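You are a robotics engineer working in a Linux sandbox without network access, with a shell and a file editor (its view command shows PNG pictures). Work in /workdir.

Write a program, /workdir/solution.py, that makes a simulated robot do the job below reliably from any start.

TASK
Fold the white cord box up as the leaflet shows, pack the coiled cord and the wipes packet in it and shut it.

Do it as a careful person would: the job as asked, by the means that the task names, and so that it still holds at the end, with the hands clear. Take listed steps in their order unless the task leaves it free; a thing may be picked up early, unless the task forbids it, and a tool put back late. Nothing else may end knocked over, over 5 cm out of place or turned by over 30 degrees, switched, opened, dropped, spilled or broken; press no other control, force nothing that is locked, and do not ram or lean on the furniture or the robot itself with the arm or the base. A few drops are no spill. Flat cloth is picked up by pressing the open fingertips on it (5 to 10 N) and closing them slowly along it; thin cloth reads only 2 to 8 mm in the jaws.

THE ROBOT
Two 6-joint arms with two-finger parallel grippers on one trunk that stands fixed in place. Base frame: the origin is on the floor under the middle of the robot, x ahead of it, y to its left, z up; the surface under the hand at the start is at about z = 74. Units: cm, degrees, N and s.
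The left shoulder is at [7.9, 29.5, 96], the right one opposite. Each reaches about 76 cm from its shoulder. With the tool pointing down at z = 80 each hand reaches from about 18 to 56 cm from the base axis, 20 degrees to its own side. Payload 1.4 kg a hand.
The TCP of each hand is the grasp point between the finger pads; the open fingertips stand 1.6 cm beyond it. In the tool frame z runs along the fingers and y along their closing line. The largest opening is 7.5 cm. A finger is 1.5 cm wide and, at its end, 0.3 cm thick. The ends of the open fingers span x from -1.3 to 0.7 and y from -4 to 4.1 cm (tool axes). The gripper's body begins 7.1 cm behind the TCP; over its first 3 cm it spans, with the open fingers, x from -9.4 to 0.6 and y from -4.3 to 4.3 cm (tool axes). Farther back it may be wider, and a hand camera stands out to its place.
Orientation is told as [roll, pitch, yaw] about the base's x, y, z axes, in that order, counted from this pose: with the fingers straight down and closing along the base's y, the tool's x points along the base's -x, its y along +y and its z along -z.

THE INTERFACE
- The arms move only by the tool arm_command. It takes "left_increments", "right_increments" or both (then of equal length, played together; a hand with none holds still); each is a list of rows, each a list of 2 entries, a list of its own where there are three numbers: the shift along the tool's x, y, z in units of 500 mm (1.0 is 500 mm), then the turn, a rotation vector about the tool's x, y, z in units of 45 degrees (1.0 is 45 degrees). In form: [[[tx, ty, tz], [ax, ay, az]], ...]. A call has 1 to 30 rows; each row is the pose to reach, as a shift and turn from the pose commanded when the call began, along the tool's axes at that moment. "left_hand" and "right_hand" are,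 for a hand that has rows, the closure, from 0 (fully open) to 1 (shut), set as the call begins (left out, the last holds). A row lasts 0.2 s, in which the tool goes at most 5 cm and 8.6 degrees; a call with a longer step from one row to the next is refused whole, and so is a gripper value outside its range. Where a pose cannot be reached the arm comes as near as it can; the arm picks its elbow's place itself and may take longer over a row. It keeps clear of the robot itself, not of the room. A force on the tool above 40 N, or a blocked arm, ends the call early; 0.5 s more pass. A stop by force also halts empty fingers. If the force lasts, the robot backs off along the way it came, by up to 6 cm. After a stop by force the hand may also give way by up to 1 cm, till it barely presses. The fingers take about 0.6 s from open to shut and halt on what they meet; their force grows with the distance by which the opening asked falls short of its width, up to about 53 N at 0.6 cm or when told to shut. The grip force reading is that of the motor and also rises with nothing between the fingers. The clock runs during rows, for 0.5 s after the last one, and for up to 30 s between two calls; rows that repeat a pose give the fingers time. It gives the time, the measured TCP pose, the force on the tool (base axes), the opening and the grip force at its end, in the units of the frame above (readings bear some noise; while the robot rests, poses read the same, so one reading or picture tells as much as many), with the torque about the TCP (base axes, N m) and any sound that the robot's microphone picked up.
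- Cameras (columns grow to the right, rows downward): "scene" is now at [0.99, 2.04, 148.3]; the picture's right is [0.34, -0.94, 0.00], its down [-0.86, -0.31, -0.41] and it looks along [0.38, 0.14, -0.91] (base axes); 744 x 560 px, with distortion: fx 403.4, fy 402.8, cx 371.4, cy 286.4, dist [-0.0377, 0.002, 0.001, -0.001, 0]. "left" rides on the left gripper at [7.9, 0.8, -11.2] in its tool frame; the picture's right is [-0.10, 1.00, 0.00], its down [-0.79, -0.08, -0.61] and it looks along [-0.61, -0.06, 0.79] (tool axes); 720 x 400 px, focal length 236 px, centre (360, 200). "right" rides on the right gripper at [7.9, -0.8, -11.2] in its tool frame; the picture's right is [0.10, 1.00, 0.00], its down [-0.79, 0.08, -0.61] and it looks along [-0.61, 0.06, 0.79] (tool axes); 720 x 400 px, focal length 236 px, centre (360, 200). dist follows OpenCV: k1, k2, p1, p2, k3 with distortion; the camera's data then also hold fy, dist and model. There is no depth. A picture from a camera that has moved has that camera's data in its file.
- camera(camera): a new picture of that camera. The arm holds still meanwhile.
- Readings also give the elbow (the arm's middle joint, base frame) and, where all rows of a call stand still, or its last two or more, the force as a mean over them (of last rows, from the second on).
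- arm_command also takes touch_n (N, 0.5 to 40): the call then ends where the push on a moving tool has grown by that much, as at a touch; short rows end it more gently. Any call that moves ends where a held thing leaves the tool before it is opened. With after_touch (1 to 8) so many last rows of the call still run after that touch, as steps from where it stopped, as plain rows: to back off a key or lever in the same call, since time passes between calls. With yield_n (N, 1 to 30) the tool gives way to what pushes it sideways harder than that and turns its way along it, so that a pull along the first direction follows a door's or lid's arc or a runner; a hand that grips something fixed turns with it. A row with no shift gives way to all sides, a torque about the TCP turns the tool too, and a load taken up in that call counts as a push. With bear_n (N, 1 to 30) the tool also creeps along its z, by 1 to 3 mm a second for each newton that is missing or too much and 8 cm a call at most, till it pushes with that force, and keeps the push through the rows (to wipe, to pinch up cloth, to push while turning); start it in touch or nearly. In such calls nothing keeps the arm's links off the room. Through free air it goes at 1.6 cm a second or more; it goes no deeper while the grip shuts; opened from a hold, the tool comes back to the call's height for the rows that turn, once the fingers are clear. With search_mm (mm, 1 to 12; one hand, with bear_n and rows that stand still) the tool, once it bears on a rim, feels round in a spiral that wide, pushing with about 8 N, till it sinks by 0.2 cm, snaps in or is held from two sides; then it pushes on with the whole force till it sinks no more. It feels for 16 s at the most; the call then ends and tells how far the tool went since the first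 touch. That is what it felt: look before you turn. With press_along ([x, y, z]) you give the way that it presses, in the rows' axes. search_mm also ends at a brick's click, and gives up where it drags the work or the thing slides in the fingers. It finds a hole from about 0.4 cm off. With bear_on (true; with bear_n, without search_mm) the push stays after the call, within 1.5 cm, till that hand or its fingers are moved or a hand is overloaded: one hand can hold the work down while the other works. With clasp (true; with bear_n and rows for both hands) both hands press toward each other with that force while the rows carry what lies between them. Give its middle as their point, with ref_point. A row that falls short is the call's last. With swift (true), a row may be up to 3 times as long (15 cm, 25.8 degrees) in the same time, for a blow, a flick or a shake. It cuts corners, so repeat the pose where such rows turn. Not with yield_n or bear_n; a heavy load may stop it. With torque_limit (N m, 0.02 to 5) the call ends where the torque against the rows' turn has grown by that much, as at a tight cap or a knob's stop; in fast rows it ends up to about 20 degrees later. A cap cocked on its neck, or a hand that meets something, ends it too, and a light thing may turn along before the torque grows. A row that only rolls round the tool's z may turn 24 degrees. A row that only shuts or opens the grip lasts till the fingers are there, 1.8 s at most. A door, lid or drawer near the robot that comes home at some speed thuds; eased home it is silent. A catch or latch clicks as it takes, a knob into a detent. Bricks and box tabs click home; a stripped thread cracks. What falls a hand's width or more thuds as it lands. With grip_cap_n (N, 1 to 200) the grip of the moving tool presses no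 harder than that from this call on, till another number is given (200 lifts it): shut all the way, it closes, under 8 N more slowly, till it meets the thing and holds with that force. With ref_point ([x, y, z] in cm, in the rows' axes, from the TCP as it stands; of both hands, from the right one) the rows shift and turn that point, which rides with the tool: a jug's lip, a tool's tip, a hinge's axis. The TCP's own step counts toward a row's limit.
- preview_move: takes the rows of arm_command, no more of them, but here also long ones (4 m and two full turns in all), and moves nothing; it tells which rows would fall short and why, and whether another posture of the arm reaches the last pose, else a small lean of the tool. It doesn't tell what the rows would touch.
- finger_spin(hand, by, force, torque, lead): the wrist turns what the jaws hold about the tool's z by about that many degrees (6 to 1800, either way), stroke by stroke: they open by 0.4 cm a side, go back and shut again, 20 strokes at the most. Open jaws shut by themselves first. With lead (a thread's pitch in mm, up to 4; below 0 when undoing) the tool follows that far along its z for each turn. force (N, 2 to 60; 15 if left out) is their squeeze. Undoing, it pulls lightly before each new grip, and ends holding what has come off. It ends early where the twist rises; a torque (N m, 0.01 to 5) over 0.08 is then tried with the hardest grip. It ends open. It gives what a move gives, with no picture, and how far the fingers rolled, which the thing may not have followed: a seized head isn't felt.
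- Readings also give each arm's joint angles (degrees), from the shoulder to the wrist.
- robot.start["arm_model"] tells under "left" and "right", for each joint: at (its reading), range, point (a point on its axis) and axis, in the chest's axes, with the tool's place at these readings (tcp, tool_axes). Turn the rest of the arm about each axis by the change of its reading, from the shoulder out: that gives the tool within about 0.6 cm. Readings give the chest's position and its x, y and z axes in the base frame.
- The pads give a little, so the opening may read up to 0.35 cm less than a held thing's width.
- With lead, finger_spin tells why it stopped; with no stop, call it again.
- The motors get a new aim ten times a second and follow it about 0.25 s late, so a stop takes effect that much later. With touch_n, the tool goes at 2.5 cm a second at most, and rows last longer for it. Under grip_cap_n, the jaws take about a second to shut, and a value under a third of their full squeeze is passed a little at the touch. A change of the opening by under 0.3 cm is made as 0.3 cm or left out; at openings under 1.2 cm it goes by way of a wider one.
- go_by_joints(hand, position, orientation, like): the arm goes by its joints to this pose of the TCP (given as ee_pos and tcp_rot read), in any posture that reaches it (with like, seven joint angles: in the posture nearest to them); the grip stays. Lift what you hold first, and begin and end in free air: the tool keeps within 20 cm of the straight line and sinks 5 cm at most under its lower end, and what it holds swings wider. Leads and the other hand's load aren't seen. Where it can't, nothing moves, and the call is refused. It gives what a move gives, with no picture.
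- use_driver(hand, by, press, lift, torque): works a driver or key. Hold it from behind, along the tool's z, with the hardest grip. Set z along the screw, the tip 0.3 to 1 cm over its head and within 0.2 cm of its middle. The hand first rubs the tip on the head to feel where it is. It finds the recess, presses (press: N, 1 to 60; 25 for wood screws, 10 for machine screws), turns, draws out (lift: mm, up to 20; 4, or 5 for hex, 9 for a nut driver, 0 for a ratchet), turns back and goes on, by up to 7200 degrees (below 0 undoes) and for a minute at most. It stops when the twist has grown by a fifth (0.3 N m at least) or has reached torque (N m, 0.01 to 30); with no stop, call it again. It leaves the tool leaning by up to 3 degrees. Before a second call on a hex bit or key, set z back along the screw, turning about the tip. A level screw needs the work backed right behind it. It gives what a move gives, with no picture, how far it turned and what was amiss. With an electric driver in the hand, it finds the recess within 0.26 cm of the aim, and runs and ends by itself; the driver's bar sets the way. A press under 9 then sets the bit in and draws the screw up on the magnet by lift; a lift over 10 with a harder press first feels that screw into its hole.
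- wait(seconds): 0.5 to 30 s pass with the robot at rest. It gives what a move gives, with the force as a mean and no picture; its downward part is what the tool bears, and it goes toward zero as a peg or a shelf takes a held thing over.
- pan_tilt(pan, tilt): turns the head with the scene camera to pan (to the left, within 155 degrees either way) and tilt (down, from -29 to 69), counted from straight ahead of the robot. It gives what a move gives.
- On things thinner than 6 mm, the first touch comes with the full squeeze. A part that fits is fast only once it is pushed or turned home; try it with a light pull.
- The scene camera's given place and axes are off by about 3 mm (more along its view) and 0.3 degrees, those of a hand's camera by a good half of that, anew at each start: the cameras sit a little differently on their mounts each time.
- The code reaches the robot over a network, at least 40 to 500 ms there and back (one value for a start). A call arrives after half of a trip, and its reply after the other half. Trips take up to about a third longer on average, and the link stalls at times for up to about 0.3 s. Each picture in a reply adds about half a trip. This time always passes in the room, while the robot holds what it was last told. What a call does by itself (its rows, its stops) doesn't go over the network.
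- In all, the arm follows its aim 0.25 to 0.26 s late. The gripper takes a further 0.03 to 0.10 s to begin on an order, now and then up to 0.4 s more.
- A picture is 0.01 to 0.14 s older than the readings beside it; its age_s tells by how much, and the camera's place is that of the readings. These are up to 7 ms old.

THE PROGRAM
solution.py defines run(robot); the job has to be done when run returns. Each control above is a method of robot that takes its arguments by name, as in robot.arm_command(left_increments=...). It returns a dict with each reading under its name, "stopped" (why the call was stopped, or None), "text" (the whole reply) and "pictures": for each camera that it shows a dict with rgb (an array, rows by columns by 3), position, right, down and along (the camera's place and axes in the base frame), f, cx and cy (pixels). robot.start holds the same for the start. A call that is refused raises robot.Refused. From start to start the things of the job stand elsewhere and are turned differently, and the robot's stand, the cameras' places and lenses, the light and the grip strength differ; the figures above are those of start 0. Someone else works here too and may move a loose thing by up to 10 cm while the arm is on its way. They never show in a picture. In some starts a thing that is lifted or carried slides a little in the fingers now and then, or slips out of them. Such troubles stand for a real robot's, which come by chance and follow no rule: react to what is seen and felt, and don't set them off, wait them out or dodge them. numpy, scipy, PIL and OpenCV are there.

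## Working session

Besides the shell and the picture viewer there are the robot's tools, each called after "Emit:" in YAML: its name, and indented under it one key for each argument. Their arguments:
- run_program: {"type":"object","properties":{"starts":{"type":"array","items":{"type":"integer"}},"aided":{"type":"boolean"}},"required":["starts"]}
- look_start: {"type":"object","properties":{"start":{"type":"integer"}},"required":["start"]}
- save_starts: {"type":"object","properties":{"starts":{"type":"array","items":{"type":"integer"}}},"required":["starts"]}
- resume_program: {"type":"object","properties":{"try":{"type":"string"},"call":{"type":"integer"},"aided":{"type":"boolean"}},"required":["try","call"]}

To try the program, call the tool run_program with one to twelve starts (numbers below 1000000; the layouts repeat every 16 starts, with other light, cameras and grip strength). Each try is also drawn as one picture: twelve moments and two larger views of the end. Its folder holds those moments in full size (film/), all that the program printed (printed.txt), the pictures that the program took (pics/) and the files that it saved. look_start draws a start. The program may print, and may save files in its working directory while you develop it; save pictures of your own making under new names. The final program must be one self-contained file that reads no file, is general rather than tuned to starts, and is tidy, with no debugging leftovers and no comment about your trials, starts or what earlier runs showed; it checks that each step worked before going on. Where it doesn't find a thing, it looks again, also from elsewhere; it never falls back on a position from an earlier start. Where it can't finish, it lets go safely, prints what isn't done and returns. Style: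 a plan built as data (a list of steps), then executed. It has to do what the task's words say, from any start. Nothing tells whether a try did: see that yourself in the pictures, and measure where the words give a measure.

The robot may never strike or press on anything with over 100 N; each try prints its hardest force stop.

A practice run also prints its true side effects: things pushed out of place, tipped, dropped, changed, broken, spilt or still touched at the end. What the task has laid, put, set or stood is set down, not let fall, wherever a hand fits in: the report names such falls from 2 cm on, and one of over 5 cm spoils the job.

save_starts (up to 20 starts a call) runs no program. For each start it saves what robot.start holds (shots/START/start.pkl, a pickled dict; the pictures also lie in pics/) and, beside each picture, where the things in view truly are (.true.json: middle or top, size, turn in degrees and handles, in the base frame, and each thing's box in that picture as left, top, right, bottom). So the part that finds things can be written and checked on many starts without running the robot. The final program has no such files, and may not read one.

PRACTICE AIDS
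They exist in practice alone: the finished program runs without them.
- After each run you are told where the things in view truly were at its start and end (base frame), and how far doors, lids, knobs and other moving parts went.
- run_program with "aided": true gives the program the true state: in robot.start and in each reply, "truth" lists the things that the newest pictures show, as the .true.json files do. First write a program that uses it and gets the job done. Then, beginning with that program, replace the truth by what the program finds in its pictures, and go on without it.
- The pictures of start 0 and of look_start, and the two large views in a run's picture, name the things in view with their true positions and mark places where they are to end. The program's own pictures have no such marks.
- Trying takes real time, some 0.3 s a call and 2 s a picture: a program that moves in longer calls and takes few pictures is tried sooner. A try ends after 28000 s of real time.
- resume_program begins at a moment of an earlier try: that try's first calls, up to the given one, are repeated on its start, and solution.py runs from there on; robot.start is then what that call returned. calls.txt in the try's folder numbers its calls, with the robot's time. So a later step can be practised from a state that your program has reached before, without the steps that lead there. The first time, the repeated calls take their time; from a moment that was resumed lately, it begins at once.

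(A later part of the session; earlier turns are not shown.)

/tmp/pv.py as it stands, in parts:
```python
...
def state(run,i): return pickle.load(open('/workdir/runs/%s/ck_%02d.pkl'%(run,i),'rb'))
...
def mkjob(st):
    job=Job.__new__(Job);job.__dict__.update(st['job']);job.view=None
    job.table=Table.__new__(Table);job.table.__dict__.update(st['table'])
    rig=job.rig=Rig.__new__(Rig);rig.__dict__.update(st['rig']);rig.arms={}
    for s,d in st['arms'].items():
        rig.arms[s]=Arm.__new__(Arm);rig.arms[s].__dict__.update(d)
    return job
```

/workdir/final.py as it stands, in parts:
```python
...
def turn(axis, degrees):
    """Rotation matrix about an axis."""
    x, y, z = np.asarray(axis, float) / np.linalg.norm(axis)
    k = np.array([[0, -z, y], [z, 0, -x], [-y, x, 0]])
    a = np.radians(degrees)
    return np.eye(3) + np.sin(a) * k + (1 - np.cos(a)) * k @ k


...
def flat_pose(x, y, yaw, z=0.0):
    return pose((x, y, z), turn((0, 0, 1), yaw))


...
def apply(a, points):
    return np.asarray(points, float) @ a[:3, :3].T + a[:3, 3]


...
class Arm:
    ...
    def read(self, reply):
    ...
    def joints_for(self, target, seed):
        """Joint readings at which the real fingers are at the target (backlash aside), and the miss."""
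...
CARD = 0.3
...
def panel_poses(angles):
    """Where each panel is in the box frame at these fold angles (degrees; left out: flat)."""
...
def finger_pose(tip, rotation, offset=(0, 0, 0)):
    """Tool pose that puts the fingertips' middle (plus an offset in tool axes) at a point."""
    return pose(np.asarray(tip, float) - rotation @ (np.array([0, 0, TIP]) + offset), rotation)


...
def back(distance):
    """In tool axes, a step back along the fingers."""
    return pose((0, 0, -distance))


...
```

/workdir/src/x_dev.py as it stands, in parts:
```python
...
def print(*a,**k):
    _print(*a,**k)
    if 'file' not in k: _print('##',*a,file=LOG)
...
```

```bash
cd /workdir && cat src/g_fold.py
```

```text
# ---------------------------------------------------------------- folding

SIDE_UPRIGHT = 86                           # degrees, of a side while it is pinched
CREASING = 12                               # seconds for which a fold is held, so that it takes a set
ROLLED = {"left side": 89, "right side": 89, "front wall": 89, "wall top": 82, "inner wall": 97}
ROLL = ("front wall", "wall top", "inner wall")
LID = ("back wall", "lid", "lid flap")
FLOOR_HOLD = (-1.5, 0.2, lean(-32), 20)     # of the left hand, between the back ears and the wall that is rolled
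TUCKED, SHUT = 171, 177                     # degrees that the back wall and the lid make together


class Folder(Hands):
    """The leaflet's steps. Card springs back, so each fold is taken well past its final angle."""

    def fold_side(self, side):
        name, other = side + " side", OTHER[side]
        self.guesses = [{name: 0}, {name: 40}, {name: 80}]
        if self.angles.get(name, 0) < 25:
            self.hold(other, *((4.0, 7.9, lean(), 13, 3) if other + " side" in self.angles else (4.5, 12.8, lean(-10), 14)))
            self.pry_side(side)
            self.hold_at_once(other, 0, 2, lean(-20), 20)
        else:
            self.hold(other, 0, 2, lean(-20), 20)
            self.go(side, ((0, 16, 8), lean(-30)), ((0, 15, 1.2), lean(-55)), grips={side: 0})

        def at(angle, force):
            v, w = polar(3.3, angle) + polar(0.45, angle - 90)
            return (0, 8.42 + v, max(0.15 + w, 0.3)), lean(-55 + angle / 15), (0, *polar(force, angle + 90))
        self.go(side, *[at(angle, 5) for angle in steps(15, 145, 10)], step=0.6)
        self.rig.wait(CREASING)
        self.go(side, *[at(angle, 0) for angle in steps(135, 55, 10)], step=0.8)
        self.confirm(name, 66, 96)

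    def pry_side(self, side):
        """Lift the side's cut edge by friction, and turn a fingertip in under it."""
        u, v, push, slant = 4.0, 13.1, (0, -8, 0), turn((0, 0, 1), -20)

        def corner(tip, rotation, push=NO_PUSH):
            return tip, rotation, push, FAR_CORNER
        self.go(side, corner((u, v + 1.5, 7), slant @ DOWN), corner((u, v + 1, 2), slant @ DOWN), grips={side: 0})
        self.rig.settle(side)
        self.go(side, corner((u, v + 0.6, 0), slant @ DOWN, (0, 0, -2)), corner((u, v, 0), slant @ DOWN, (0, -8, -2)),
                corner((u, v, 2), slant @ DOWN, push), step=0.4)
        self.go(side, *[corner((u, v, 2), rotation, push) for rotation in (
            slant @ lean(0, -30), slant @ lean(-36, -30), lean(-36, -30), lean(-50, -30))], swing=3)
        self.go(side, corner((u - 2, v - 0.5, 1.8), lean(-56, -25), (0, -6, 0)),
                corner((u - 5, v - 1.5, 1.3), lean(-60, -10), (0, -4, 0)),
                ((0, v - 2.3, 1.0), lean(-60), (0, -3, 0)), ((1, v - 2.3, 1.0), lean(-60)), step=0.4, swing=3)

    def fold_ear(self, wall, end):
        name, ahead, outward = "%s %s ear" % (wall, end), 1 if end == "back" else -1, SIGN[wall]
        side, flipped = wall if end == "back" else "right", name == "right front ear"

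        def at(angle, hand_angle=0):
            """The tool pose that pinches the ear from above. Flipped, the fingers' sloping edges face its hinge."""
            hand_angle = max(angle, hand_angle)
            axes, panel = (self.box @ panel_poses({wall + " side": SIDE_UPRIGHT, name: a})[name] for a in (hand_angle, angle))
            radial, upward = ahead * axes[:3, 0], outward * axes[:3, 1]
            tilt = 5 if flipped else np.interp(hand_angle, (100, 160), (0, 15))
            rotation = np.c_[-radial, np.cross(upward, radial), -upward] @ turn((0, 1, 0), tilt) @ turn((0, 0, 1), 180 * flipped)
            return finger_pose(apply(panel, (ahead * 10.1, outward * (10.7 if flipped else 10.1), CARD / 2)), rotation)
        now = self.measure(name) if name in self.angles else 0
        self.hold(OTHER[side], *((16, 6.5, lean(-25), 16) if end == "back" else (0, 15, lean(-20), 12)))
        first = self.first_reachable(side, now + np.arange(0, 60, 3), lambda a: (up(6) @ at(now, a), at(now, a), at(a)))
        self.follow(side, [self.within_reach(side, up(6) @ at(60)), up(6) @ at(now, first)], grips={side: 5}, step=4, swing=8)
        self.follow(side, [at(now, first)])
        self.rig.settle(side)
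        with self.rig.pressing(side):
            self.follow(side, [at(first)], grips={side: 0}, step=0.4, rest=3, grip_cap_n=200)
        self.rig.grip(side, 0)
        self.angles[name] = now
        self.check_pinch(side, name)
        self.follow(side, [at(angle) for angle in steps(first, 120, 8)])
        last = self.first_reachable(side, range(165, 120, -3), lambda a: [at(a)])
        self.follow(side, [at(angle) for angle in steps(120, last, 8)], rest=10)
        self.check_pinch(side, name)
        self.follow(side, [at(angle) for angle in steps(last, 93 if end == "back" else 84, 8)])
        self.rig.grip(side, 2.5)
        self.angles[name] = 91
        self.confirm(name, 78, 102)

    def side_grip(self, u, flipped=False):
        """The tool's pose, in the box frame, that pinches the standing right side."""
        panel = panel_poses({"right side": SIDE_UPRIGHT})["right side"]
        along, upward = panel[:3, 0], -panel[:3, 1]
        rotation = np.c_[-along, np.cross(upward, along), -upward] @ turn((0, 0, 1), 180 * flipped) @ turn((0, 1, 0), -15)
        return finger_pose(apply(panel, (u, -10.4, CARD / 2)), rotation)

    def front_grip(self, height=2.0):
        """The same for the rolled front wall."""
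        return finger_pose((-5.95, 0, height), lean(0, 0, -90))

    def reach_under_front(self):
        """Tip the tray by its far side, so that a fingertip can slip under the flat front wall."""
        self.go("right", ((2, 19, 8), lean(-30)), ((2, 19, 2.5), lean(-52)), grips={"right": 0})
        grip = self.side_grip(2.0, flipped=True)
        self.take_wall("left", grip, 3.5, 200)
        tilts = [self.box @ hinge_pose(np.array([0, 8.42, 0]), (1, 0, 0), -angle) @ grip for angle in steps(0, 16, 4)]
        self.follow("left", [self.within_reach("left", tilt) for tilt in tilts])
        self.go("right", ((2, 17, 1.0), lean(-52)), ((2, 14, 1.0), lean(-52)), step=1.0)
        self.follow("left", [self.within_reach("left", tilt) for tilt in tilts[:0:-1]])
        self.rig.grip("left", 3)

    def press_wall(self, limit, *states):
        for state in states:
            self.rig.press_to("right", *self.rolling(*state), limit=limit, within=0.3)

    def rolling(self, *angles):
        """The pose with the leading fingertip on the inner wall, and an opening at which the other clears the front wall."""
        u, _, w = apply(panel_poses(dict(zip(ROLL, angles)))["inner wall"], (-15.1, 0, -0.1))
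        opening = 6.75 + u if angles[2] > 20 else 5.8
        return self.spot("right", (0, -u, w - 0.3 * min(1, angles[2] / 12)), lean(-3), NO_PUSH, (0, -opening / 2 - 0.1, 0)).pose, opening

    def raise_front_wall(self):
        side = "right"

        def rising(angle):
            y, w = polar(8.6, angle) + polar(0.4, angle - 90)
            return (0, 6.27 + y, 0.15 + w), lean(np.interp(angle, (15, 60, 85), (-50, -32, -5))), (0, *polar(2, angle + 90))
        self.reach_under_front()
        self.hold_at_once("left", *FLOOR_HOLD)
        expect(self.measure("front wall") > 3, "the fingertip is not under the front wall")
        self.go(side, *[rising(angle) for angle in steps(15, 83, 8)], step=0.8)
        self.rig.move({side: [Spot(self.rolling(82, 5, 5)[0], self.rig.arms[side].push)]}, {side: 5.8}, step=0.8)
        self.press_wall(10, (92, 15, 10), (93, 30, 12))

    def roll_over_ears(self):
        side = "right"
        self.press_wall(10, (94, 44, 12), (94, 58, 12))
        # The wall pushes the ears in and wedges between them. Drawing it out frees them, and creases its top.
        for _ in range(3):
            self.press_wall(10, (86, 72, 12), (76, 84, 12), (66, 94, 12), (56, 104, 12))
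            self.rig.wait(CREASING)
            self.follow(side, [self.rolling(*state)[0] for state in ((58, 85, 8), (62, 58, 3), (72, 56, 3), (80, 56, 3))], step=0.6)
            self.press_wall(18, (83, 66, 8), (83, 80, 12), (84, 92, 14))
            if self.press_inner_wall_down():
                return
        raise Failure("the inner wall does not go down")

    def press_inner_wall_down(self):
        self.press_wall(18, (86, 92, 26), (87, 92, 40), (88, 92, 54), (88, 92, 66))
        self.rig.wait(2)
        self.curled = self.rig.tip_error("right")[2] < 0.8
        return self.curled

    def right_curled_wall(self):
        """The wall has sprung back with its inner part curled: stand it up with the trailing fingertip."""
        def trailing(y, w, roll, opening):
            return self.spot("right", (0, y, w), lean(roll), NO_PUSH, (0, opening / 2, 0)).pose, opening
        self.follow("right", [trailing(11.5, 10, -20, 7.5)[0], trailing(10.8, 2.4, -20, 7.5)[0]], grips={"right": 7.5})
        for state in ((8.6, 3, -28, 7.5), (6.2, 3.7, -36, 7.5), (6.3, 3.7, -36, 6.6), (6.3, 3.7, -36, 5.7), (6.3, 3.7, -36, 4.9),
                      (6.5, 3.7, -20, 4.3), (6.8, 3.5, -3, 4.1)):
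            self.rig.press_to("right", *trailing(*state), limit=12, within=0.3)
        expect(self.press_inner_wall_down(), "the inner wall does not go down")

    def roll_front_wall(self):
        """Ends with the right hand's fingers astride the rolled wall."""
        side = "right"
        if self.curled:
            self.hold("left", *FLOOR_HOLD)
            self.right_curled_wall()
        else:
            if self.angles.get("front wall", 0) < 25:
                self.raise_front_wall()
            else:
                self.hold("left", *FLOOR_HOLD)
                self.go(side, ((0, 17, 12), lean(-3)), ((0, 17, 7.3), lean(-3)), grips={side: 5.8})
            self.roll_over_ears()
        self.ease(side)
        self.rig.move({"left": [Spot(self.rig.target["left"], (0, 0, -9))]})
        self.follow("left", [self.within_reach("left", self.rig.target["left"] @ back(8))])
        self.aside("left")
        for opening in (2.1, 1.4):
            self.rig.press_to(side, self.spot(side, (0, 6.45 - opening / 2, 1.7), lean()).pose, opening, limit=6, within=0.3)

    def click_tabs(self):
        """Stroke down the rolled wall in a light pinch, which draws its tabs over their slots and into them."""
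        side, high, low = "right", self.box @ self.front_grip(2.0), self.box @ self.front_grip(1.1)
        for _ in range(8):
            self.follow(side, [high])
            if self.rig.grip(side, 0, grip_cap_n=10) > 1:
                self.rig.grip(side, 0, grip_cap_n=200)
            with self.rig.pressing(side):
                self.rig.move({side: [Spot(high, (0, 0, -8)), Spot(low, (0, 0, -18))]}, {side: 0}, step=0.3, rest=2, grip_cap_n=10)
            self.ease(side)
            self.rig.grip(side, 2, grip_cap_n=200)
            if self.rig.clicks >= 2:
                break
        self.rig.grip(side, 4)
        expect(self.rig.clicks >= 2, "the tabs have not clicked")

    def close_front(self):
        self.guesses = [dict(zip(ROLL, angles)) for angles in ((0, 0, 0), (10, 5, 4), (50, 0, 0), (56, 30, 2), (56, 58, 2 + 33 * self.curled))] + [ROLLED]
        if self.rig.clicks < 2:
            if self.angles.get("front wall", 0) < 83:
                self.roll_front_wall()
            else:
                self.take_wall("right", self.front_grip(), 4, 10)
            self.click_tabs()
        self.locked = {**ROLLED, "left front ear": 90, "right front ear": 90}
        self.angles.update(self.locked)
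        self.aside()

    def push_ear_in(self, wall):
        """A back ear that stands out over the back wall's crease would jam the wall."""
        side, x, rotation = "left", -4 * SIGN[wall], lean(-20, 0, 40)
        self.hold("right", -1.5, -0.8, lean(-28), 20)
        self.go(side, ((x, 9, 8), rotation), ((x, 9, 2), rotation), grips={side: 0})
        self.go(side, ((x, 3.3, 2), rotation), step=0.6, rest=5)
        self.go(side, ((x, 8, 2), rotation), step=0.6)
        self.angles[wall + " back ear"] = 88
        self.aside()
        self.locate()

    def raise_lid(self):
        side, grip = "left", self.front_grip()
        self.guesses = [{"back wall": angle, "lid": 0} for angle in (0, 20, 32, 44)] + [{"back wall": 5, "lid": 4}]
        for wall in HANDS * 2:
            if self.angles[wall + " back ear"] < 83 and self.angles.get("back wall", 0) < 10:
                self.push_ear_in(wall)
        self.go(side, ((0, 30, 8), lean(-30)), ((0, 29, 2.5), lean(-50)), grips={side: 0})
        if self.angles.get("back wall", 0) < 10:
            self.take_wall("right", grip, 4, 20)
            tilts = [self.box @ hinge_pose(np.array([-6.4, 0, 0]), (0, 1, 0), -angle) @ grip for angle in steps(0, 10, 3)]
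            self.follow("right", tilts)
            self.go(side, ((0, 27, 1.0), lean(-50)), ((0, 24, 1.0), lean(-50)), step=1.0)
            self.follow("right", tilts[:0:-1])
            self.rig.grip("right", 3.5, grip_cap_n=200)
        self.hold_at_once("right", -1.5, -1, lean(-20), 20)

        def rising(angle, force):
            y, w = polar(17.6, angle) + polar(0.4, angle - 90)
            return (0, 6.23 + y, 0.15 + w), lean(np.interp(angle, (10, 60, 95), (-50, -45, -35))), (0, *polar(force, angle + 90))
        self.go(side, *[rising(angle, 1.5) for angle in steps(8, 97, 5)], step=1.2)
        self.rig.wait(CREASING)
        self.go(side, *[rising(angle, 0) for angle in steps(92, 38, 5)], step=1.2)
        self.go(side, ((0, 26, 12), lean(-45)))
        self.confirm("back wall", 33, 60)
        self.locked.update({"left back ear": 90, "right back ear": 90})

    def fold_wing(self, wall):
        side, name, outward = "left", wall + " lid wing", SIGN[wall]
        now = self.measure(name) if name in self.angles else 0
        self.hold("right", -1.5, -0.8, lean(-28), 20)
        rest, lid = self.angles["back wall"], self.angles.get("lid", 0)

        def at(angle, back_wall=65, hand_angle=0):
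            """The tool pose that pinches the wing from the lid's free edge."""
            hand_angle = max(angle, hand_angle)
            axes, panel = (self.box @ panel_poses({"back wall": back_wall, "lid": lid, name: a})[name] for a in (hand_angle, angle))
            radial, upward = outward * axes[:3, 1], axes[:3, 0]
            rotation = np.c_[-radial, np.cross(upward, radial), -upward] @ turn((0, 1, 0), np.interp(hand_angle, (100, 160), (0, 12)))
            return finger_pose(apply(panel, (18.6, outward * 10.4, CARD / 2)), rotation)
        first = self.first_reachable(side, now + np.arange(0, 60, 3),
                                     lambda a: (at(now, rest, a) @ back(7), at(now, rest, a), at(a, rest)))
        self.follow(side, [at(now, rest, 70) @ back(9), at(now, rest, first) @ back(7)], grips={side: 6.5})
        for distance in (4, 2, 0):
            self.follow(side, [at(now, rest, first) @ back(distance)], step=1)
            self.rig.settle(side, within=0.3)
        self.follow(side, [at(first, rest)], grips={side: 0}, step=0.4, rest=3, grip_cap_n=200)
        self.rig.grip(side, 0)
        self.angles[name] = now
        self.check_pinch(side, name)
        self.follow(side, [at(angle, np.interp(angle, (first, max(first, 90)), (rest, 65))) for angle in steps(first, 120, 8)])
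        last = self.first_reachable(side, range(156, 120, -3), lambda a: [at(a)])
        self.follow(side, [at(angle) for angle in steps(120, last, 8)])
        self.rig.wait(CREASING)
        self.check_pinch(side, name)
        self.follow(side, [at(angle, np.interp(angle, (90, last), (rest, 65))) for angle in steps(last, 90, 8)])
        self.rig.grip(side, 3)
        self.withdraw(side, 8)
        self.angles[name] = 88
        self.confirm(name, 82, 104)

    def fold_flap(self):
        """The flap is creased only lightly: its spring against the front wall is what keeps the lid shut."""
        side, name = "left", "lid flap"
        self.hold("right", -1.5, -0.8, lean(-28), 20)
        rest, now = self.angles["back wall"], self.measure(name) if name in self.angles else 0

        def at(angle, back_wall, lid=0):
            panel = self.box @ panel_poses({"back wall": back_wall, "lid": lid, name: angle})[name]
            upward, across = panel[:3, 0], panel[:3, 1]
            return finger_pose(apply(panel, (23.9, 0, CARD / 2)), np.c_[across, np.cross(across, upward), -upward])
        lid = self.angles.get("lid", 0)
        self.follow(side, [self.within_reach(side, at(30, rest, lid) @ back(8)), at(now, rest, lid) @ back(5), at(now, rest, lid)], grips={side: 6})
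        self.rig.settle(side)
        self.rig.grip(side, 0, grip_cap_n=200)
        self.angles[name] = now
        self.check_pinch(side, name)
        self.angles[name] = 30
        lowered = self.first_reachable(side, range(26, 8, -2), lambda back_wall: [at(102, back_wall + 2)])
        self.follow(side, [at(40, 40), at(80, 32), at(102, lowered)], step=1, swing=4, rest=5)
        self.check_pinch(side, name)
        self.follow(side, [at(80, 32), at(58, rest)], step=1, swing=4)
        self.rig.grip(side, 3)
        self.withdraw(side, 5)
        self.angles[name] = 55
        self.confirm("back wall", 30, 60)

    def tuck_flap(self):
        """Bring the lid down between the open fingers, which bend the flap in behind the front wall."""
        side, low, pitch = "left", lean(-64), -5
        self.approach({"right": [self.grip_at("right", (-3.5, 7, 9), low)]}, 0)
        self.go("right", ((-3.5, 5.85, 6), low))
        self.rig.settle("right", within=0.15)
        self.go("right", ((-3.5, 5.85, 5.1), low), ((-3.5, 5.85, 5.1), low, (0, 0, -8)), step=0.4)
        self.rig.holder = "right"
        rest = np.array([self.angles.get(name, 0) for name in LID])

        def at(angles, on_flap=3.1, on_lid=2.9, gap=-0.35):
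            """The pose and the opening that put a fingertip this far from the flap's crease on either side of it."""
            poses = panel_poses(dict(zip(LID, np.maximum(angles, rest))))
            leading = apply(poses["lid flap"], (22.5 + on_flap, 0, -gap))
            across = apply(poses["lid"], (22.5 - on_lid, 0, 0)) - leading
            roll, opening = max(-50, np.degrees(np.arctan2(across[2], across[0]))), np.linalg.norm(across)
            return self.spot(side, (0, leading[0], leading[2]), lean(roll, pitch), NO_PUSH, (0, -opening / 2, 0)).pose, opening

        def lowering(angle, roll, opening):
            """The trailing fingertip on the lid, and the leading one over the front wall."""
            u, _, w = apply(panel_poses({"back wall": 87, "lid": angle})["lid"], (17.3, 0, 0))
            return self.spot(side, (0, u, w), lean(roll, pitch), NO_PUSH, (0, opening / 2, 0)).pose, opening
        self.follow(side, [at(rest, 1.6, gap=gap)[0] for gap in (2.2, 1)], grips={side: 4.2})
        self.rig.settle(side, within=0.3)
        self.follow(side, [at((angle, 0, 0), 1.6)[0] for angle in steps(rest[0], 76, 8)], step=0.8)
        for state in (((88, 7, 58), 1.6), ((90, 16, 62), 1.7), ((90, 18, 70),), ((90, 20, 86),), ((90, 26, 100),), ((90, 36, 104),),
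                      ((90, 48, 106), 3.1, 3.2), ((89, 56, 110), 3.1, 3.5), ((88, 64, 112), 3.1, 4.1),
                      ((87, 70, 112), 3.1, 4.7), ((87, 76, 110), 3.1, 5.4), ((87, 80, 104), 2.1, 5.6)):
            self.rig.press_to(side, *at(*state), limit=10, within=0.25)
        for state in ((84, 2, 6.2), (89, -5, 6.6)):
            self.rig.press_to(side, *lowering(*state), limit=12, within=0.25)
        self.withdraw("right", 8)
        self.aside("right")
        self.aside()
        self.locate()
        expect(self.angles["back wall"] + self.angles["lid"] > TUCKED, "the flap has not gone in")

    def shut_lid(self):
        side = "left"
        self.guesses = [dict(zip(LID, angles)) for angles in ((88, 93, 86), (87, 87, 90), (85, 76, 90), *product((45, 55), (0, 20, 45), (60,)))]
        if self.angles["back wall"] + self.angles.get("lid", 0) < TUCKED:
            self.tuck_flap()
        self.go(side, ((0, -2.5, 9), lean(-10)), grips={side: 0})
        self.rig.settle(side)
        for height in (6.5, 5.6, 4.8):
            self.rig.press_to(side, self.spot(side, (0, -2.8, height), lean(-10)).pose, 0, limit=12, within=0.15)
        self.rig.wait(CREASING)
        self.aside()
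        self.rig.wait(3)
        self.locate()
        expect(self.angles["back wall"] + self.angles["lid"] > SHUT, "the lid stands open")
```

View /workdir/runs/093_start118/film.png

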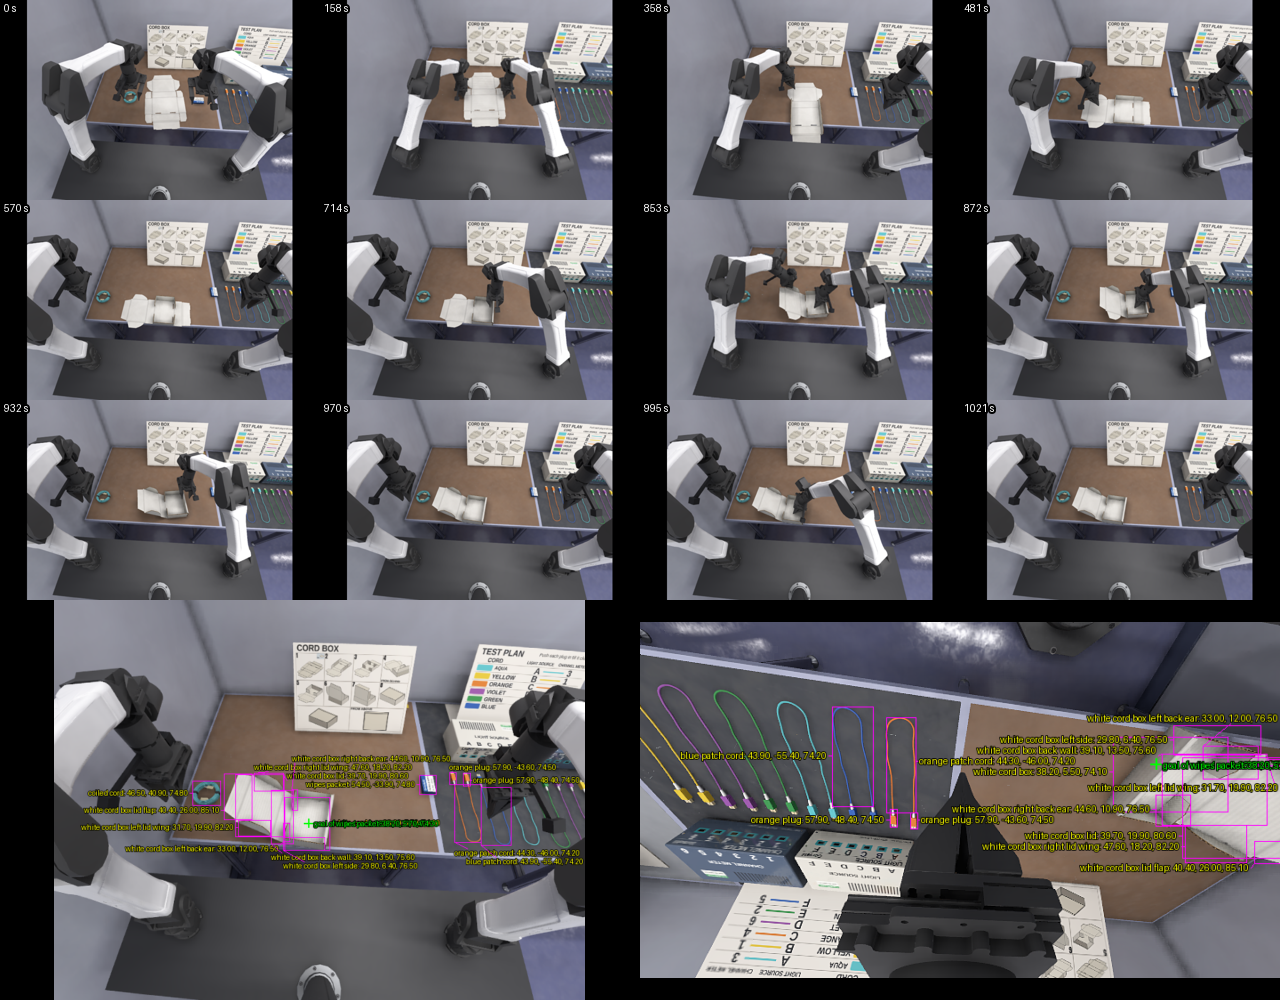

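```bash
cd /workdir && cat src/b_arm.py src/e_rig.py && cat /tmp/pv.py
```

```text
# ---------------------------------------------------------------- one arm

JOINTS = [0, 1, 3, 4, 5, 6]                 # the readings' joints that really move
FRICTION = np.array([0.40, 1.25, 0.85, 0.70, 0.62, 0.65])   # degrees a joint trails its command
STIFFNESS = np.array([80.0, 80.0, 80.0, 10.0, 10.0, 10.0])  # N m a radian
TRAIL_BIAS = np.array([0.0, 0.0, -0.2, 0.0, 0.0, 0.0])
# Prior spread of: joint offsets (6), base turn and shift (6), tool turn and shift (6), backlash (6)
ERROR_SPREAD = np.array([2, 3, 3, 3, 3, 3, .7, 1.2, .7, 1.5, 1, 1, 1.5, .5, 2, .25, .25, .25, .25, .05, .05, .1, .1, .15])
STAND = (14.4, 85.0)                        # x of the front and z of the top of the robot's own stand
BERTH = 1.0                                 # how far the hands are to stay from it
HAND_BALLS = np.array([(8.3, 0, -12.7, 3.2), (-2, 2.2, -4.4, 5.4), (-2, -2.2, -4.4, 5.4), (-8.2, 0, -9.5, 5.5)])    # x, y, z, radius


class Arm:
    """Kinematics of one arm, and the learned difference between its readings and its true pose."""

    def __init__(self, side, start):
        model = start["arm_model"][side]
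        chest = pose(start["chest position"], np.array(start["chest axes"], float).T)
        self.side = side
        self.zero = np.array(model["at"], float)[JOINTS]
        self.limits = np.array(model["range"], float)[JOINTS]
        self.points = apply(chest, np.array(model["point"])[JOINTS])
        self.axes = np.array(model["axis"], float)[JOINTS] @ chest[:3, :3].T
        self.axes /= np.linalg.norm(self.axes, axis=1)[:, None]
        self.home = chest @ pose(model["tcp"], Rotation.from_matrix(np.array(model["tool_axes"]).T).as_matrix())
        self.cross = np.array([[[0, -z, y], [z, 0, -x], [-y, x, 0]] for x, y, z in self.axes])
        self.cross2 = self.cross @ self.cross
        self.error = np.zeros(len(ERROR_SPREAD))
        self.sightings = []
        self.camera_shift = np.eye(4)       # of the hand's camera from its given place on the tool
        self.play = np.zeros(6)             # the side, -1 to 1, from which each joint came
        self.lead = np.zeros(6)             # how far each joint's command is ahead of its aim
        self.push = np.zeros(3)             # the force that the fingertips are to exert
        self.q = None
        self.read(start)
        self.command = self.reading
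        self.aim = self.sent = self.q.copy()

    def read(self, reply):
        self.reading = pose(reply[self.side + "_ee_pos"], rpy(*reply[self.side + "_tcp_rot"]))
        q = self.solve(self.reading, np.array(reply[self.side + "_joint angles"], float)[JOINTS], margin=-9)[0]
        self.moved = np.zeros(6) if self.q is None else q - self.q
        self.play = np.clip(self.play + self.moved / 0.3, -1, 1)
        self.q = q
        self.width = reply[self.side + "_gripper_width"]
        self.force = np.array(reply[self.side + "_ft_force"], float)

    def chain(self, q):
        """The nominal tool pose, and each joint's point and axis."""
        angles = np.radians(q - self.zero)
        turns = np.eye(3) + np.sin(angles)[:, None, None] * self.cross + (1 - np.cos(angles))[:, None, None] * self.cross2
        rotation, shift, points, axes = np.eye(3), np.zeros(3), [], []
        for point, axis, step in zip(self.points, self.axes, turns):
            points.append(rotation @ point + shift)
            axes.append(rotation @ axis)
            rotation = rotation @ step
            shift = points[-1] - rotation @ point
        return pose(shift, rotation) @ self.home, np.array(points), np.array(axes)

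    def solve(self, target, seed, margin=2.5):
        """Joint angles for a nominal pose, and by how much (cm) they miss it."""
        q = np.array(seed, float)
        for _ in range(40):
            tool, points, axes = self.chain(q)
            gap = np.r_[target[:3, 3] - tool[:3, 3], 0.2 * to_rotvec(target[:3, :3] @ tool[:3, :3].T)]
            if np.linalg.norm(gap) < 2e-3:
                break
            jacobian = np.r_[np.radians(np.cross(axes, tool[:3, 3] - points).T), 0.2 * axes.T]
            step = np.linalg.solve(jacobian.T @ jacobian + 1e-4 * np.eye(6), jacobian.T @ gap)
            moved = np.clip(q + step * min(1, 25 / np.abs(step).max()), self.limits[:, 0] + margin, self.limits[:, 1] - margin)
            if np.abs(moved - q).max() < 1e-3:
                break
            q = moved
        return q, np.linalg.norm(gap)

    def base_error(self, error):
        return pose(self.points[0]) @ small_pose(error[6:12]) @ pose(-self.points[0])

    def seen_pose(self, q, play, error):
        return self.base_error(error) @ self.chain(q + error[:6] - error[18:] * play)[0] @ small_pose(error[12:18])

    def true_pose(self):
        return self.seen_pose(self.q, self.play, self.error)

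    def joints_for(self, target, seed):
        """Joint readings at which the real fingers are at the target (backlash aside), and the miss."""
        nominal = inverse(self.base_error(self.error)) @ target @ inverse(small_pose(self.error[12:18]))
        offset = self.error[:6]
        self.limits += offset[:, None]
        q, miss = self.solve(nominal, seed + offset)
        self.limits -= offset[:, None]
        return q - offset, miss

    def clearance(self, q):
        """How far the hand stays from the robot's stand."""
        centres = apply(self.chain(q)[0], HAND_BALLS[:, :3])[:, ::2]
        return (np.linalg.norm(np.maximum(centres - STAND, 0), axis=1) - HAND_BALLS[:, 3]).min()

    def learn(self):
        """Fit the error model to all sightings: (joints, play, seen tool pose, weight matrix)."""
        def misfit(x):
            error = x * ERROR_SPREAD
            rows = [x]
            for q, play, seen, weight in self.sightings:
                gap = inverse(seen) @ self.seen_pose(q, play, error)
                rows.append(weight @ np.r_[to_rotvec(gap[:3, :3]), gap[:3, 3]])
            return np.concatenate(rows)
        fit = least_squares(misfit, self.error / ERROR_SPREAD, loss="soft_l1", f_scale=2.0, max_nfev=12)
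        self.error = fit.x * ERROR_SPREAD

    def shift_camera(self, distance):
        """The camera sits this much nearer to the fingertips than was thought; its place is least sure along its view."""
        shift = pose(distance * np.array([-0.35, 0, 1]))
        self.camera_shift = shift @ self.camera_shift
        self.sightings = [(q, play, seen @ inverse(shift), weight) for q, play, seen, weight in self.sightings]
        self.learn()

    def commands(self, path, pushes):
        """Nominal poses to command so that the real fingers follow the path and push, soft joints and all."""
        out = []
        for target, self.push in zip(path, pushes):
            q, miss = self.joints_for(target, self.aim)
            if miss > 0.25:
                raise Failure("the %s arm cannot reach %s" % (self.side, np.round(target[:3, 3], 1)))
            self.lead = np.clip(self.lead + (q - self.aim) * FRICTION / 0.15, -FRICTION, FRICTION)
            self.aim = q
            out.append(self.command_now())
        return out

    def give(self):
        """Degrees that each joint gives way for each newton at the fingertips."""
        tool, points, axes = self.chain(self.aim)
        return np.degrees(np.cross(axes, apply(tool, (0, 0, TIP)) - points) / 100 / STIFFNESS[:, None])

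    def command_now(self):
        self.sent = self.aim + self.lead + self.error[18:] * np.clip(self.lead / FRICTION, -1, 1) + self.give() @ self.push
        return self.chain(np.clip(self.sent + TRAIL_BIAS, self.limits[:, 0] + 0.7, self.limits[:, 1] - 0.7))[0]

    def tip_stiffness(self):
        """Force at the fingertips for each cm that they are pushed aside."""
        tool, points, axes = self.chain(self.aim)
        levers = np.cross(axes, apply(tool, (0, 0, TIP)) - points)
        return np.linalg.inv(levers.T @ (levers / STIFFNESS[:, None]) / 100)

    def adapt(self, limit):
        """Tell the load on the fingertips from the joints' friction, and aim anew with it."""
        give, ahead = self.give(), self.sent - self.q
        load = np.clip(give @ self.push, ahead - FRICTION, ahead + FRICTION)
        load = np.where(self.moved * np.sign(self.lead) > 0.1, ahead - np.sign(self.lead) * FRICTION, load)
        push = np.linalg.lstsq(give / FRICTION[:, None], load / FRICTION, rcond=None)[0]
        rest = np.clip(load - give @ push, -FRICTION, FRICTION)
        self.push = np.minimum(push * min(1, limit / (np.linalg.norm(push) + 1e-9)), (limit, limit, 2))
        gap = self.aim + self.error[18:] * self.play - self.q
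        self.lead = np.sign(np.where(np.abs(gap) > 0.06, gap, self.lead)) * FRICTION + 0.9 * rest
        return self.command_now()

    def correct(self):
        """The next command that takes the joints from where they stick to their aim."""
        gap = self.aim + self.error[18:] * self.play - self.q
        for j in range(6):
            if abs(gap[j]) > 0.06:
                same_way = gap[j] * self.lead[j] > 0
                self.lead[j] = self.lead[j] + gap[j] if same_way else np.sign(gap[j]) * FRICTION[j] * 0.95
        self.lead = np.clip(self.lead, -2.5 * FRICTION, 2.5 * FRICTION)
        return self.command_now()



# ---------------------------------------------------------------- both arms and the cameras

def finger_pose(tip, rotation, offset=(0, 0, 0)):
    """Tool pose that puts the fingertips' middle (plus an offset in tool axes) at a point."""
    return pose(np.asarray(tip, float) - rotation @ (np.array([0, 0, TIP]) + offset), rotation)


class Spot:
    """A pose of the real fingers, and the force that they exert there."""

    def __init__(self, tool, push=(0, 0, 0)):
        self.pose = tool
        self.push = np.asarray(push, float)


class Rig:
    """Moves the real fingers to poses in the room, and takes pictures."""

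    def __init__(self, robot):
        self.robot = robot
        self.arms = {side: Arm(side, robot.start) for side in HANDS}
        self.target = {side: arm.true_pose() for side, arm in self.arms.items()}
        self.head = None
        self.camera_lift = 0.0
        self.clicks = 0
        self.berth = BERTH                  # grows while a step is tried again, if a hand has come too near
        self.carrying = False               # whether it matters when a held thing leaves the jaws
        self.holder = None                  # the hand that last held the work down

    def take(self, reply):
        for arm in self.arms.values():
            arm.read(reply)
        return self.listen(reply)

    def listen(self, reply):
        self.clicks += sum(line.count("click") for line in re.findall(r"heard.*", reply["text"]))
        return reply

    def wait(self, seconds):
        self.take(self.robot.wait(seconds=seconds))

    def start_over(self):
        """Aim from where the hands are, with no push."""
        for side, arm in self.arms.items():
            arm.aim, arm.lead, arm.push = arm.q.copy(), np.zeros(6), np.zeros(3)
            self.target[side] = arm.true_pose()

    def go_home(self, side, position):
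        """Go by the joints to a place in free air, fingers down. This sets the commanded pose anew after a move fell short."""
        self.take(self.robot.go_by_joints(hand=side, position=position.tolist(), orientation=[0, 0, 0], like=self.robot.start[side + "_joint angles"]))
        self.arms[side].command = pose(position, DOWN)
        self.start_over()

    def send(self, commands, grips=None, **options):
        """Play lists of nominal poses, one list a hand. Rows that all stand still would lose the aim of a loaded wrist."""
        if all(np.allclose(poses, self.arms[side].command, atol=0.015) for side, poses in commands.items()):
            commands = {side: [poses[0] @ pose((0, 0, -0.03))] + poses for side, poses in commands.items()}
        count = max(len(rows) for rows in commands.values())
        rows = {side: poses + poses[-1:] * (count - len(poses)) for side, poses in commands.items()}
        last = {side: self.arms[side].command for side in rows}
        fine = {side: [] for side in rows}
        for i in range(count):
            parts = {side: between(last[side], rows[side][i], 4.8, 8.2) for side in rows}
            for side, part in parts.items():
                fine[side] += part + part[-1:] * (max(map(len, parts.values())) - len(part))
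                last[side] = rows[side][i]
        while any(fine.values()):
            increments, closures, ahead = {}, {}, {}
            for side, poses in fine.items():
                arm = self.arms[side]
                rows = [inverse(arm.command) @ row for row in poses[:30]]
                increments[side + "_increments"] = [[(row[:3, 3] / 50).tolist(), (to_rotvec(row[:3, :3]) / 45).tolist()] for row in rows]
                if grips and side in grips:
                    closures[side + "_hand"] = float(np.clip(1 - grips[side] / 7.5, 0, 1))
                ahead[side], arm.command = inverse(arm.reading) @ arm.command, poses[:30][-1]
            if self.holder not in (None, *fine) and self.arms[self.holder].push.any():
                self.make_room(self.holder, increments)
            reply = self.take(self.robot.arm_command(**increments, **closures, **options))
            stopped = reply["stopped"] or next(iter(re.findall(r".*out of reach.*", reply["text"])), None)
            if not stopped:
                fine = {side: poses[30:] for side, poses in fine.items()}
                continue
            fine = {side: fine.get(side, [self.arms[side].command]) for side in (HANDS if reply["stopped"] else fine)}
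            self.berth += 0.7 * ("robot's body" in stopped)
            for side in fine:
                self.arms[side].command = self.arms[side].reading @ (np.eye(4) if reply["stopped"] else ahead[side])
            if "left the tool" not in stopped or self.carrying:
                raise (Jolt if "force on the tool" in stopped else Failure)("a move was cut short: " + stopped)
            row = int(re.search(r"row (\d+)", stopped).group(1))
            return self.send({side: poses[row - 1:] or poses[-1:] for side, poses in fine.items()}, grips, **options)

    def make_room(self, side, increments):
        """Lean a hand outward about its fingertips till the other hand's rows keep clear of it."""
        for _ in range(3):
            if "other arm" not in self.robot.preview_move(**increments)["text"]:
                return
            tool = self.target[side]
            self.move({side: [Spot(hinge_pose(apply(tool, (0, 0, TIP)), (1, 0, 0), -4 * SIGN[side]) @ tool, self.arms[side].push)]})

    def move(self, ways, grips=None, step=2.5, swing=6.0, rest=0, **options):
        """Take each hand through its list of spots. grips: opening in cm, set as the move begins."""
        commands = {}
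        for side, way in ways.items():
            arm, last = self.arms[side], self.target[side]
            path, pushes = [], [arm.push]
            for spot in way:
                part = between(last, spot.pose, step, swing)
                part += part[-1:] * (int(np.linalg.norm(spot.push - pushes[-1]) / 3) + 1 - len(part))
                path += part
                pushes += list(np.linspace(pushes[-1], spot.push, len(part) + 1)[1:])
                last = spot.pose
            commands[side] = arm.commands(path, pushes[1:])
            commands[side] += commands[side][-1:] * rest
            self.target[side] = last
        self.send(commands, grips, **options)

    def grip(self, side, opening, **options):
        """Open or shut the fingers, and wait till they have come to rest. Gives the opening reached."""
        arm = self.arms[side]
        for attempt in range(6):
            before = arm.width
            self.send({side: [arm.command] * 3}, {side: opening}, **options)
            if abs(arm.width - opening) < 0.35 or attempt and abs(arm.width - before) < 0.05:
                break
        return arm.width

    def settle(self, *sides, within=0.2):
        """In free air, nudge the joints till the fingertips are at their target."""
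        for _ in range(5):
            off = [side for side in sides if np.linalg.norm(self.tip_error(side)) > within]
            if not off:
                break
            self.send({side: [self.arms[side].correct()] * 2 for side in off})

    def press_to(self, side, tool, opening, limit, within=0.2):
        """Take the fingertips to a pose against the card's spring, pushing as hard as it takes, up to a limit."""
        arm = self.arms[side]
        with self.pressing(side):
            self.move({side: [Spot(tool, arm.push)]}, {side: opening}, step=0.5)
            for _ in range(4):
                if np.linalg.norm(self.tip_error(side)) < within:
                    break
                self.send({side: [arm.adapt(limit)] * 2})

    @contextmanager
    def pressing(self, side):
        """When card gives way at once, the fingertips meet the table and both arms stop. Only the other hand then pushes on."""
        try:
            yield
        except Jolt:
            self.arms[side].push = np.zeros(3)
            self.move({hand: [Spot(self.target[hand], arm.push)] for hand, arm in self.arms.items()})

    def tip_error(self, side):
        return apply(self.arms[side].true_pose(), (0, 0, TIP)) - apply(self.target[side], (0, 0, TIP))

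    def scene_view(self, head):
        if head != self.head:
            self.take(self.robot.pan_tilt(pan=head[0], tilt=head[1]))
            self.wait(0.5)
            self.head = head
        view = View(self.listen(self.robot.camera(camera="scene"))["pictures"]["scene"])
        view.pose = up(self.camera_lift) @ view.pose
        return view

    def hand_view(self, side):
        self.wait(0.5)
        arm, view = self.arms[side], View(self.listen(self.robot.camera(camera=side))["pictures"][side])
        view.pose = arm.true_pose() @ arm.camera_shift @ inverse(arm.reading) @ view.pose
        return view

    def sight(self, side, box, angles):
        """Learn where a hand really is from its picture of the card. Tells if the picture served."""
        arm, view = self.arms[side], self.hand_view(side)
        guess = arm.true_pose()
        mount, outline = inverse(guess) @ view.pose, Outline(box, angles, view.pose[:3, 3])
        points = outline.points(box, angles)
        points = points[:, view.inside(view.project(points[0])) & ~outline.ridge]
        ridge = np.zeros(points.shape[1], bool)

        def fit(start):
            def draw(x):
                return view.project(points, start @ small_pose(x) @ mount)
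            x, covariance = fit_edges(view, draw, ridge, np.array([4, 4, 4, 1, 1, 1.0]), (30, 20, 10, 5, 3, 2, 2))
            return *support(view, draw(x), ridge), start @ small_pose(x), covariance
        if len(ridge) < 60:
            return False
        starts = product((0, -4, 4), (0, -4, 4), *[(0,)] * 4) if len(arm.sightings) < 2 else [np.zeros(6)]
        borne, belied, seen, covariance = max((fit(guess @ small_pose(start)) for start in starts), key=lambda f: f[0] - f[1])
        if borne < max(50, 8 * belied, 0.4 * len(ridge)):
            return False
        covariance = 4 * covariance + np.diag([0.12, 0.12, 0.12, 0.05, 0.05, 0.05]) ** 2
        arm.sightings.append((arm.q, arm.play, seen, np.linalg.cholesky(np.linalg.inv(covariance)).T))
        arm.learn()
        return True
import json,glob,pickle,sys
from PIL import Image
exec(open('/workdir/final.py').read())
np.set_printoptions(precision=2,suppress=True)
def load(f,lift=0):
    d=json.load(open(f[:-4]+'.json'));d['rgb']=np.array(Image.open(f).convert('RGB'));v=View(d);v.pose=up(lift)@v.pose;return v
def state(run,i): return pickle.load(open('/workdir/runs/%s/ck_%02d.pkl'%(run,i),'rb'))
def pic_at(run,n):
    cams=[int(l.split()[0]) for l in open('/workdir/runs/%s/calls.txt'%run) if l.split()[-1].startswith('camera') or ' camera' in l]
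    fs=[f for f in sorted(glob.glob('/workdir/runs/%s/pics/*.png'%run),key=lambda f:int(f.split('/')[-1].split('_')[0])) if not f.split('/')[-1].startswith('000')]
    assert len(cams)==len(fs),(len(cams),len(fs))
    return [f for c,f in zip(cams,fs) if c<=n][-1]
def mkjob(st):
    job=Job.__new__(Job);job.__dict__.update(st['job']);job.view=None
    job.table=Table.__new__(Table);job.table.__dict__.update(st['table'])
    rig=job.rig=Rig.__new__(Rig);rig.__dict__.update(st['rig']);rig.arms={}
    for s,d in st['arms'].items():
        rig.arms[s]=Arm.__new__(Arm);rig.arms[s].__dict__.update(d)
    return job
```

```bash
cd /workdir && cat > /tmp/fl.py <<'E'
exec(open('/tmp/pv.py').read())
runs=[r.split('/')[-1] for r in sorted(glob.glob('/workdir/runs/09[01]_*')+glob.glob('/workdir/runs/088_*')) if glob.glob(r+'/ck_15.pkl')]
print(len(runs))
job=mkjob(state(runs[0],15))
arm=job.rig.arms['left']
print(arm.limits)
def at(box,angle,bw,lid=0,sw=0):
    panel=box@panel_poses({"back wall":bw,"lid":lid,"lid flap":angle})["lid flap"]
    u,a=panel[:3,0],panel[:3,1]
    return finger_pose(apply(panel,(23.9,0,CARD/2)),np.c_[a,np.cross(a,u),-u]@turn((0,1,0),sw))
for r in runs[:24]:
    job=mkjob(state(r,15));arm=job.rig.arms['left']
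    out=[]
    for box in (flat_pose(38.2,5.5,84,74),flat_pose(34,3.85,90,74)):
        q,m=arm.joints_for(at(box,0,39,-1.7)@back(5),arm.aim)
        out.append('%s %.2f'%(np.round(q),m))
    print(r,*out, np.round(arm.error[:6],1))
E
python3 /tmp/fl.py
```

```text
24
[[-148.  173.]
 [ -88.  118.]
 [   2.  175.]
 [ -88.   88.]
 [   2.  178.]
 [-118.  118.]]
088_start54 [-19.  49.  73.  86.  43. -32.] 0.18 [-22.  32. 103.  71.  42. -28.] 0.00 [-0.2 -1.2  1.3  0.8  0.1 -4.8]
088_start55 [-17.  51.  70.  86.  46. -35.] 1.17 [-19.  33. 101.  72.  44. -31.] 0.00 [-0.9  0.1  0.9 -1.9 -2.8  0. ]
088_start57 [-19.  50.  72.  86.  44. -38.] 0.51 [-21.  32. 103.  71.  42. -34.] 0.00 [-0.1 -0.8  0.3  0.7 -0.4  0.6]
088_start59 [-18.  50.  73.  86.  45. -40.] 0.47 [-21.  32. 102.  71.  43. -36.] 0.00 [-0.5 -0.4  0.7  0.7 -1.1  1.5]
088_start60 [-19.  51.  70.  86.  42. -38.] 0.80 [-22.  33. 101.  71.  40. -34.] 0.00 [ 0.5  0.4  0.1 -0.1  1.6  1.6]
088_start61 [-19.  50.  73.  86.  45. -40.] 0.03 [-22.  32. 103.  70.  44. -36.] 0.00 [-0.5 -0.6  0.8  1.4 -2.   1.2]
088_start62 [-20.  49.  74.  84.  42. -42.] 0.00 [-23.  32. 103.  69.  40. -38.] 0.00 [-0.  -0.8  1.1  3.5  2.7  1.9]
088_start63 [-18.  52.  68.  86.  41. -35.] 1.90 [-21.  34. 100.  73.  40. -30.] 0.00 [ 0.2 -0.   0.1 -1.8  1.5 -0.8]
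088_start64 [-18.  52.  67.  86.  42. -35.] 1.63 [-21.  34.  99.  73.  41. -31.] 0.00 [-0.1  0.5  0.7 -1.   1.2 -1.3]
088_start65 [-18.  49.  74.  85.  42. -38.] 0.00 [-21.  31. 103.  70.  41. -34.] 0.00 [-0.2 -0.4  0.8  0.7  0.6  0.4]
088_start66 [-18.  47.  77.  83.  47. -40.] 0.00 [-21.  30. 105.  69.  45. -36.] 0.00 [-0.9 -0.3  1.9  2.  -3.1  1.2]
088_start67 [-18.  49.  73.  86.  46. -35.] 0.62 [-21.  32. 102.  72.  44. -31.] 0.00 [-0.9 -0.4  1.1 -0.  -2.1 -2.8]
091_start54 [-19.  49.  73.  86.  43. -32.] 0.11 [-22.  32. 103.  71.  42. -28.] 0.00 [-0.2 -1.1  1.2  0.9  0.  -4.7]
091_start55 [-17.  51.  70.  86.  46. -35.] 1.25 [-19.  33. 101.  72.  44. -31.] 0.00 [-0.9  0.2  0.9 -1.9 -2.7 -0. ]
091_start61 [-19.  49.  73.  85.  45. -39.] 0.00 [-22.  32. 103.  70.  44. -35.] 0.00 [-0.5 -0.4  0.5  1.4 -2.   1.2]
091_start68 [-20.  48.  75.  83.  42. -33.] 0.00 [-23.  31. 104.  68.  40. -29.] 0.00 [ 0.7 -0.5  0.8  2.4  1.8 -3.4]
091_start69 [-18.  51.  69.  86.  44. -37.] 1.62 [-21.  33. 101.  73.  42. -33.] 0.00 [-0.4 -0.4  0.9 -1.6 -0.4  0.2]
091_start70 [-19.  50.  71.  86.  44. -32.] 0.54 [-22.  32. 101.  71.  42. -28.] 0.00 [-0.3 -0.9  1.2  0.7  0.1 -5.1]
091_start71 [-17.  52.  69.  86.  46. -36.] 1.78 [-20.  34. 100.  73.  45. -31.] 0.00 [-0.7 -0.   0.9 -1.8 -2.7 -0.2]
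091_start72 [-18.  53.  65.  86.  43. -37.] 2.69 [-20.  35.  98.  75.  41. -33.] 0.00 [-0.2 -0.5  1.4 -2.6  0.1  0.2]
091_start73 [-19.  49.  73.  86.  44. -39.] 0.47 [-22.  32. 103.  72.  43. -35.] 0.00 [-0.2 -0.6  0.2  0.8 -0.4  0.7]
091_start74 [-18.  54.  65.  86.  44. -40.] 2.62 [-20.  35.  98.  74.  42. -36.] 0.00 [-0.3 -0.5  1.  -2.  -0.8  2.7]
091_start75 [-17.  50.  72.  86.  44. -38.] 0.05 [-20.  32. 102.  70.  42. -33.] 0.00 [-0.4 -0.3  0.7  0.6 -0.9  1.4]
091_start76 [-19.  52.  68.  86.  42. -39.] 1.33 [-22.  34. 100.  72.  40. -34.] 0.00 [ 0.2  0.4  0.1 -0.1  1.6  1.3]
```

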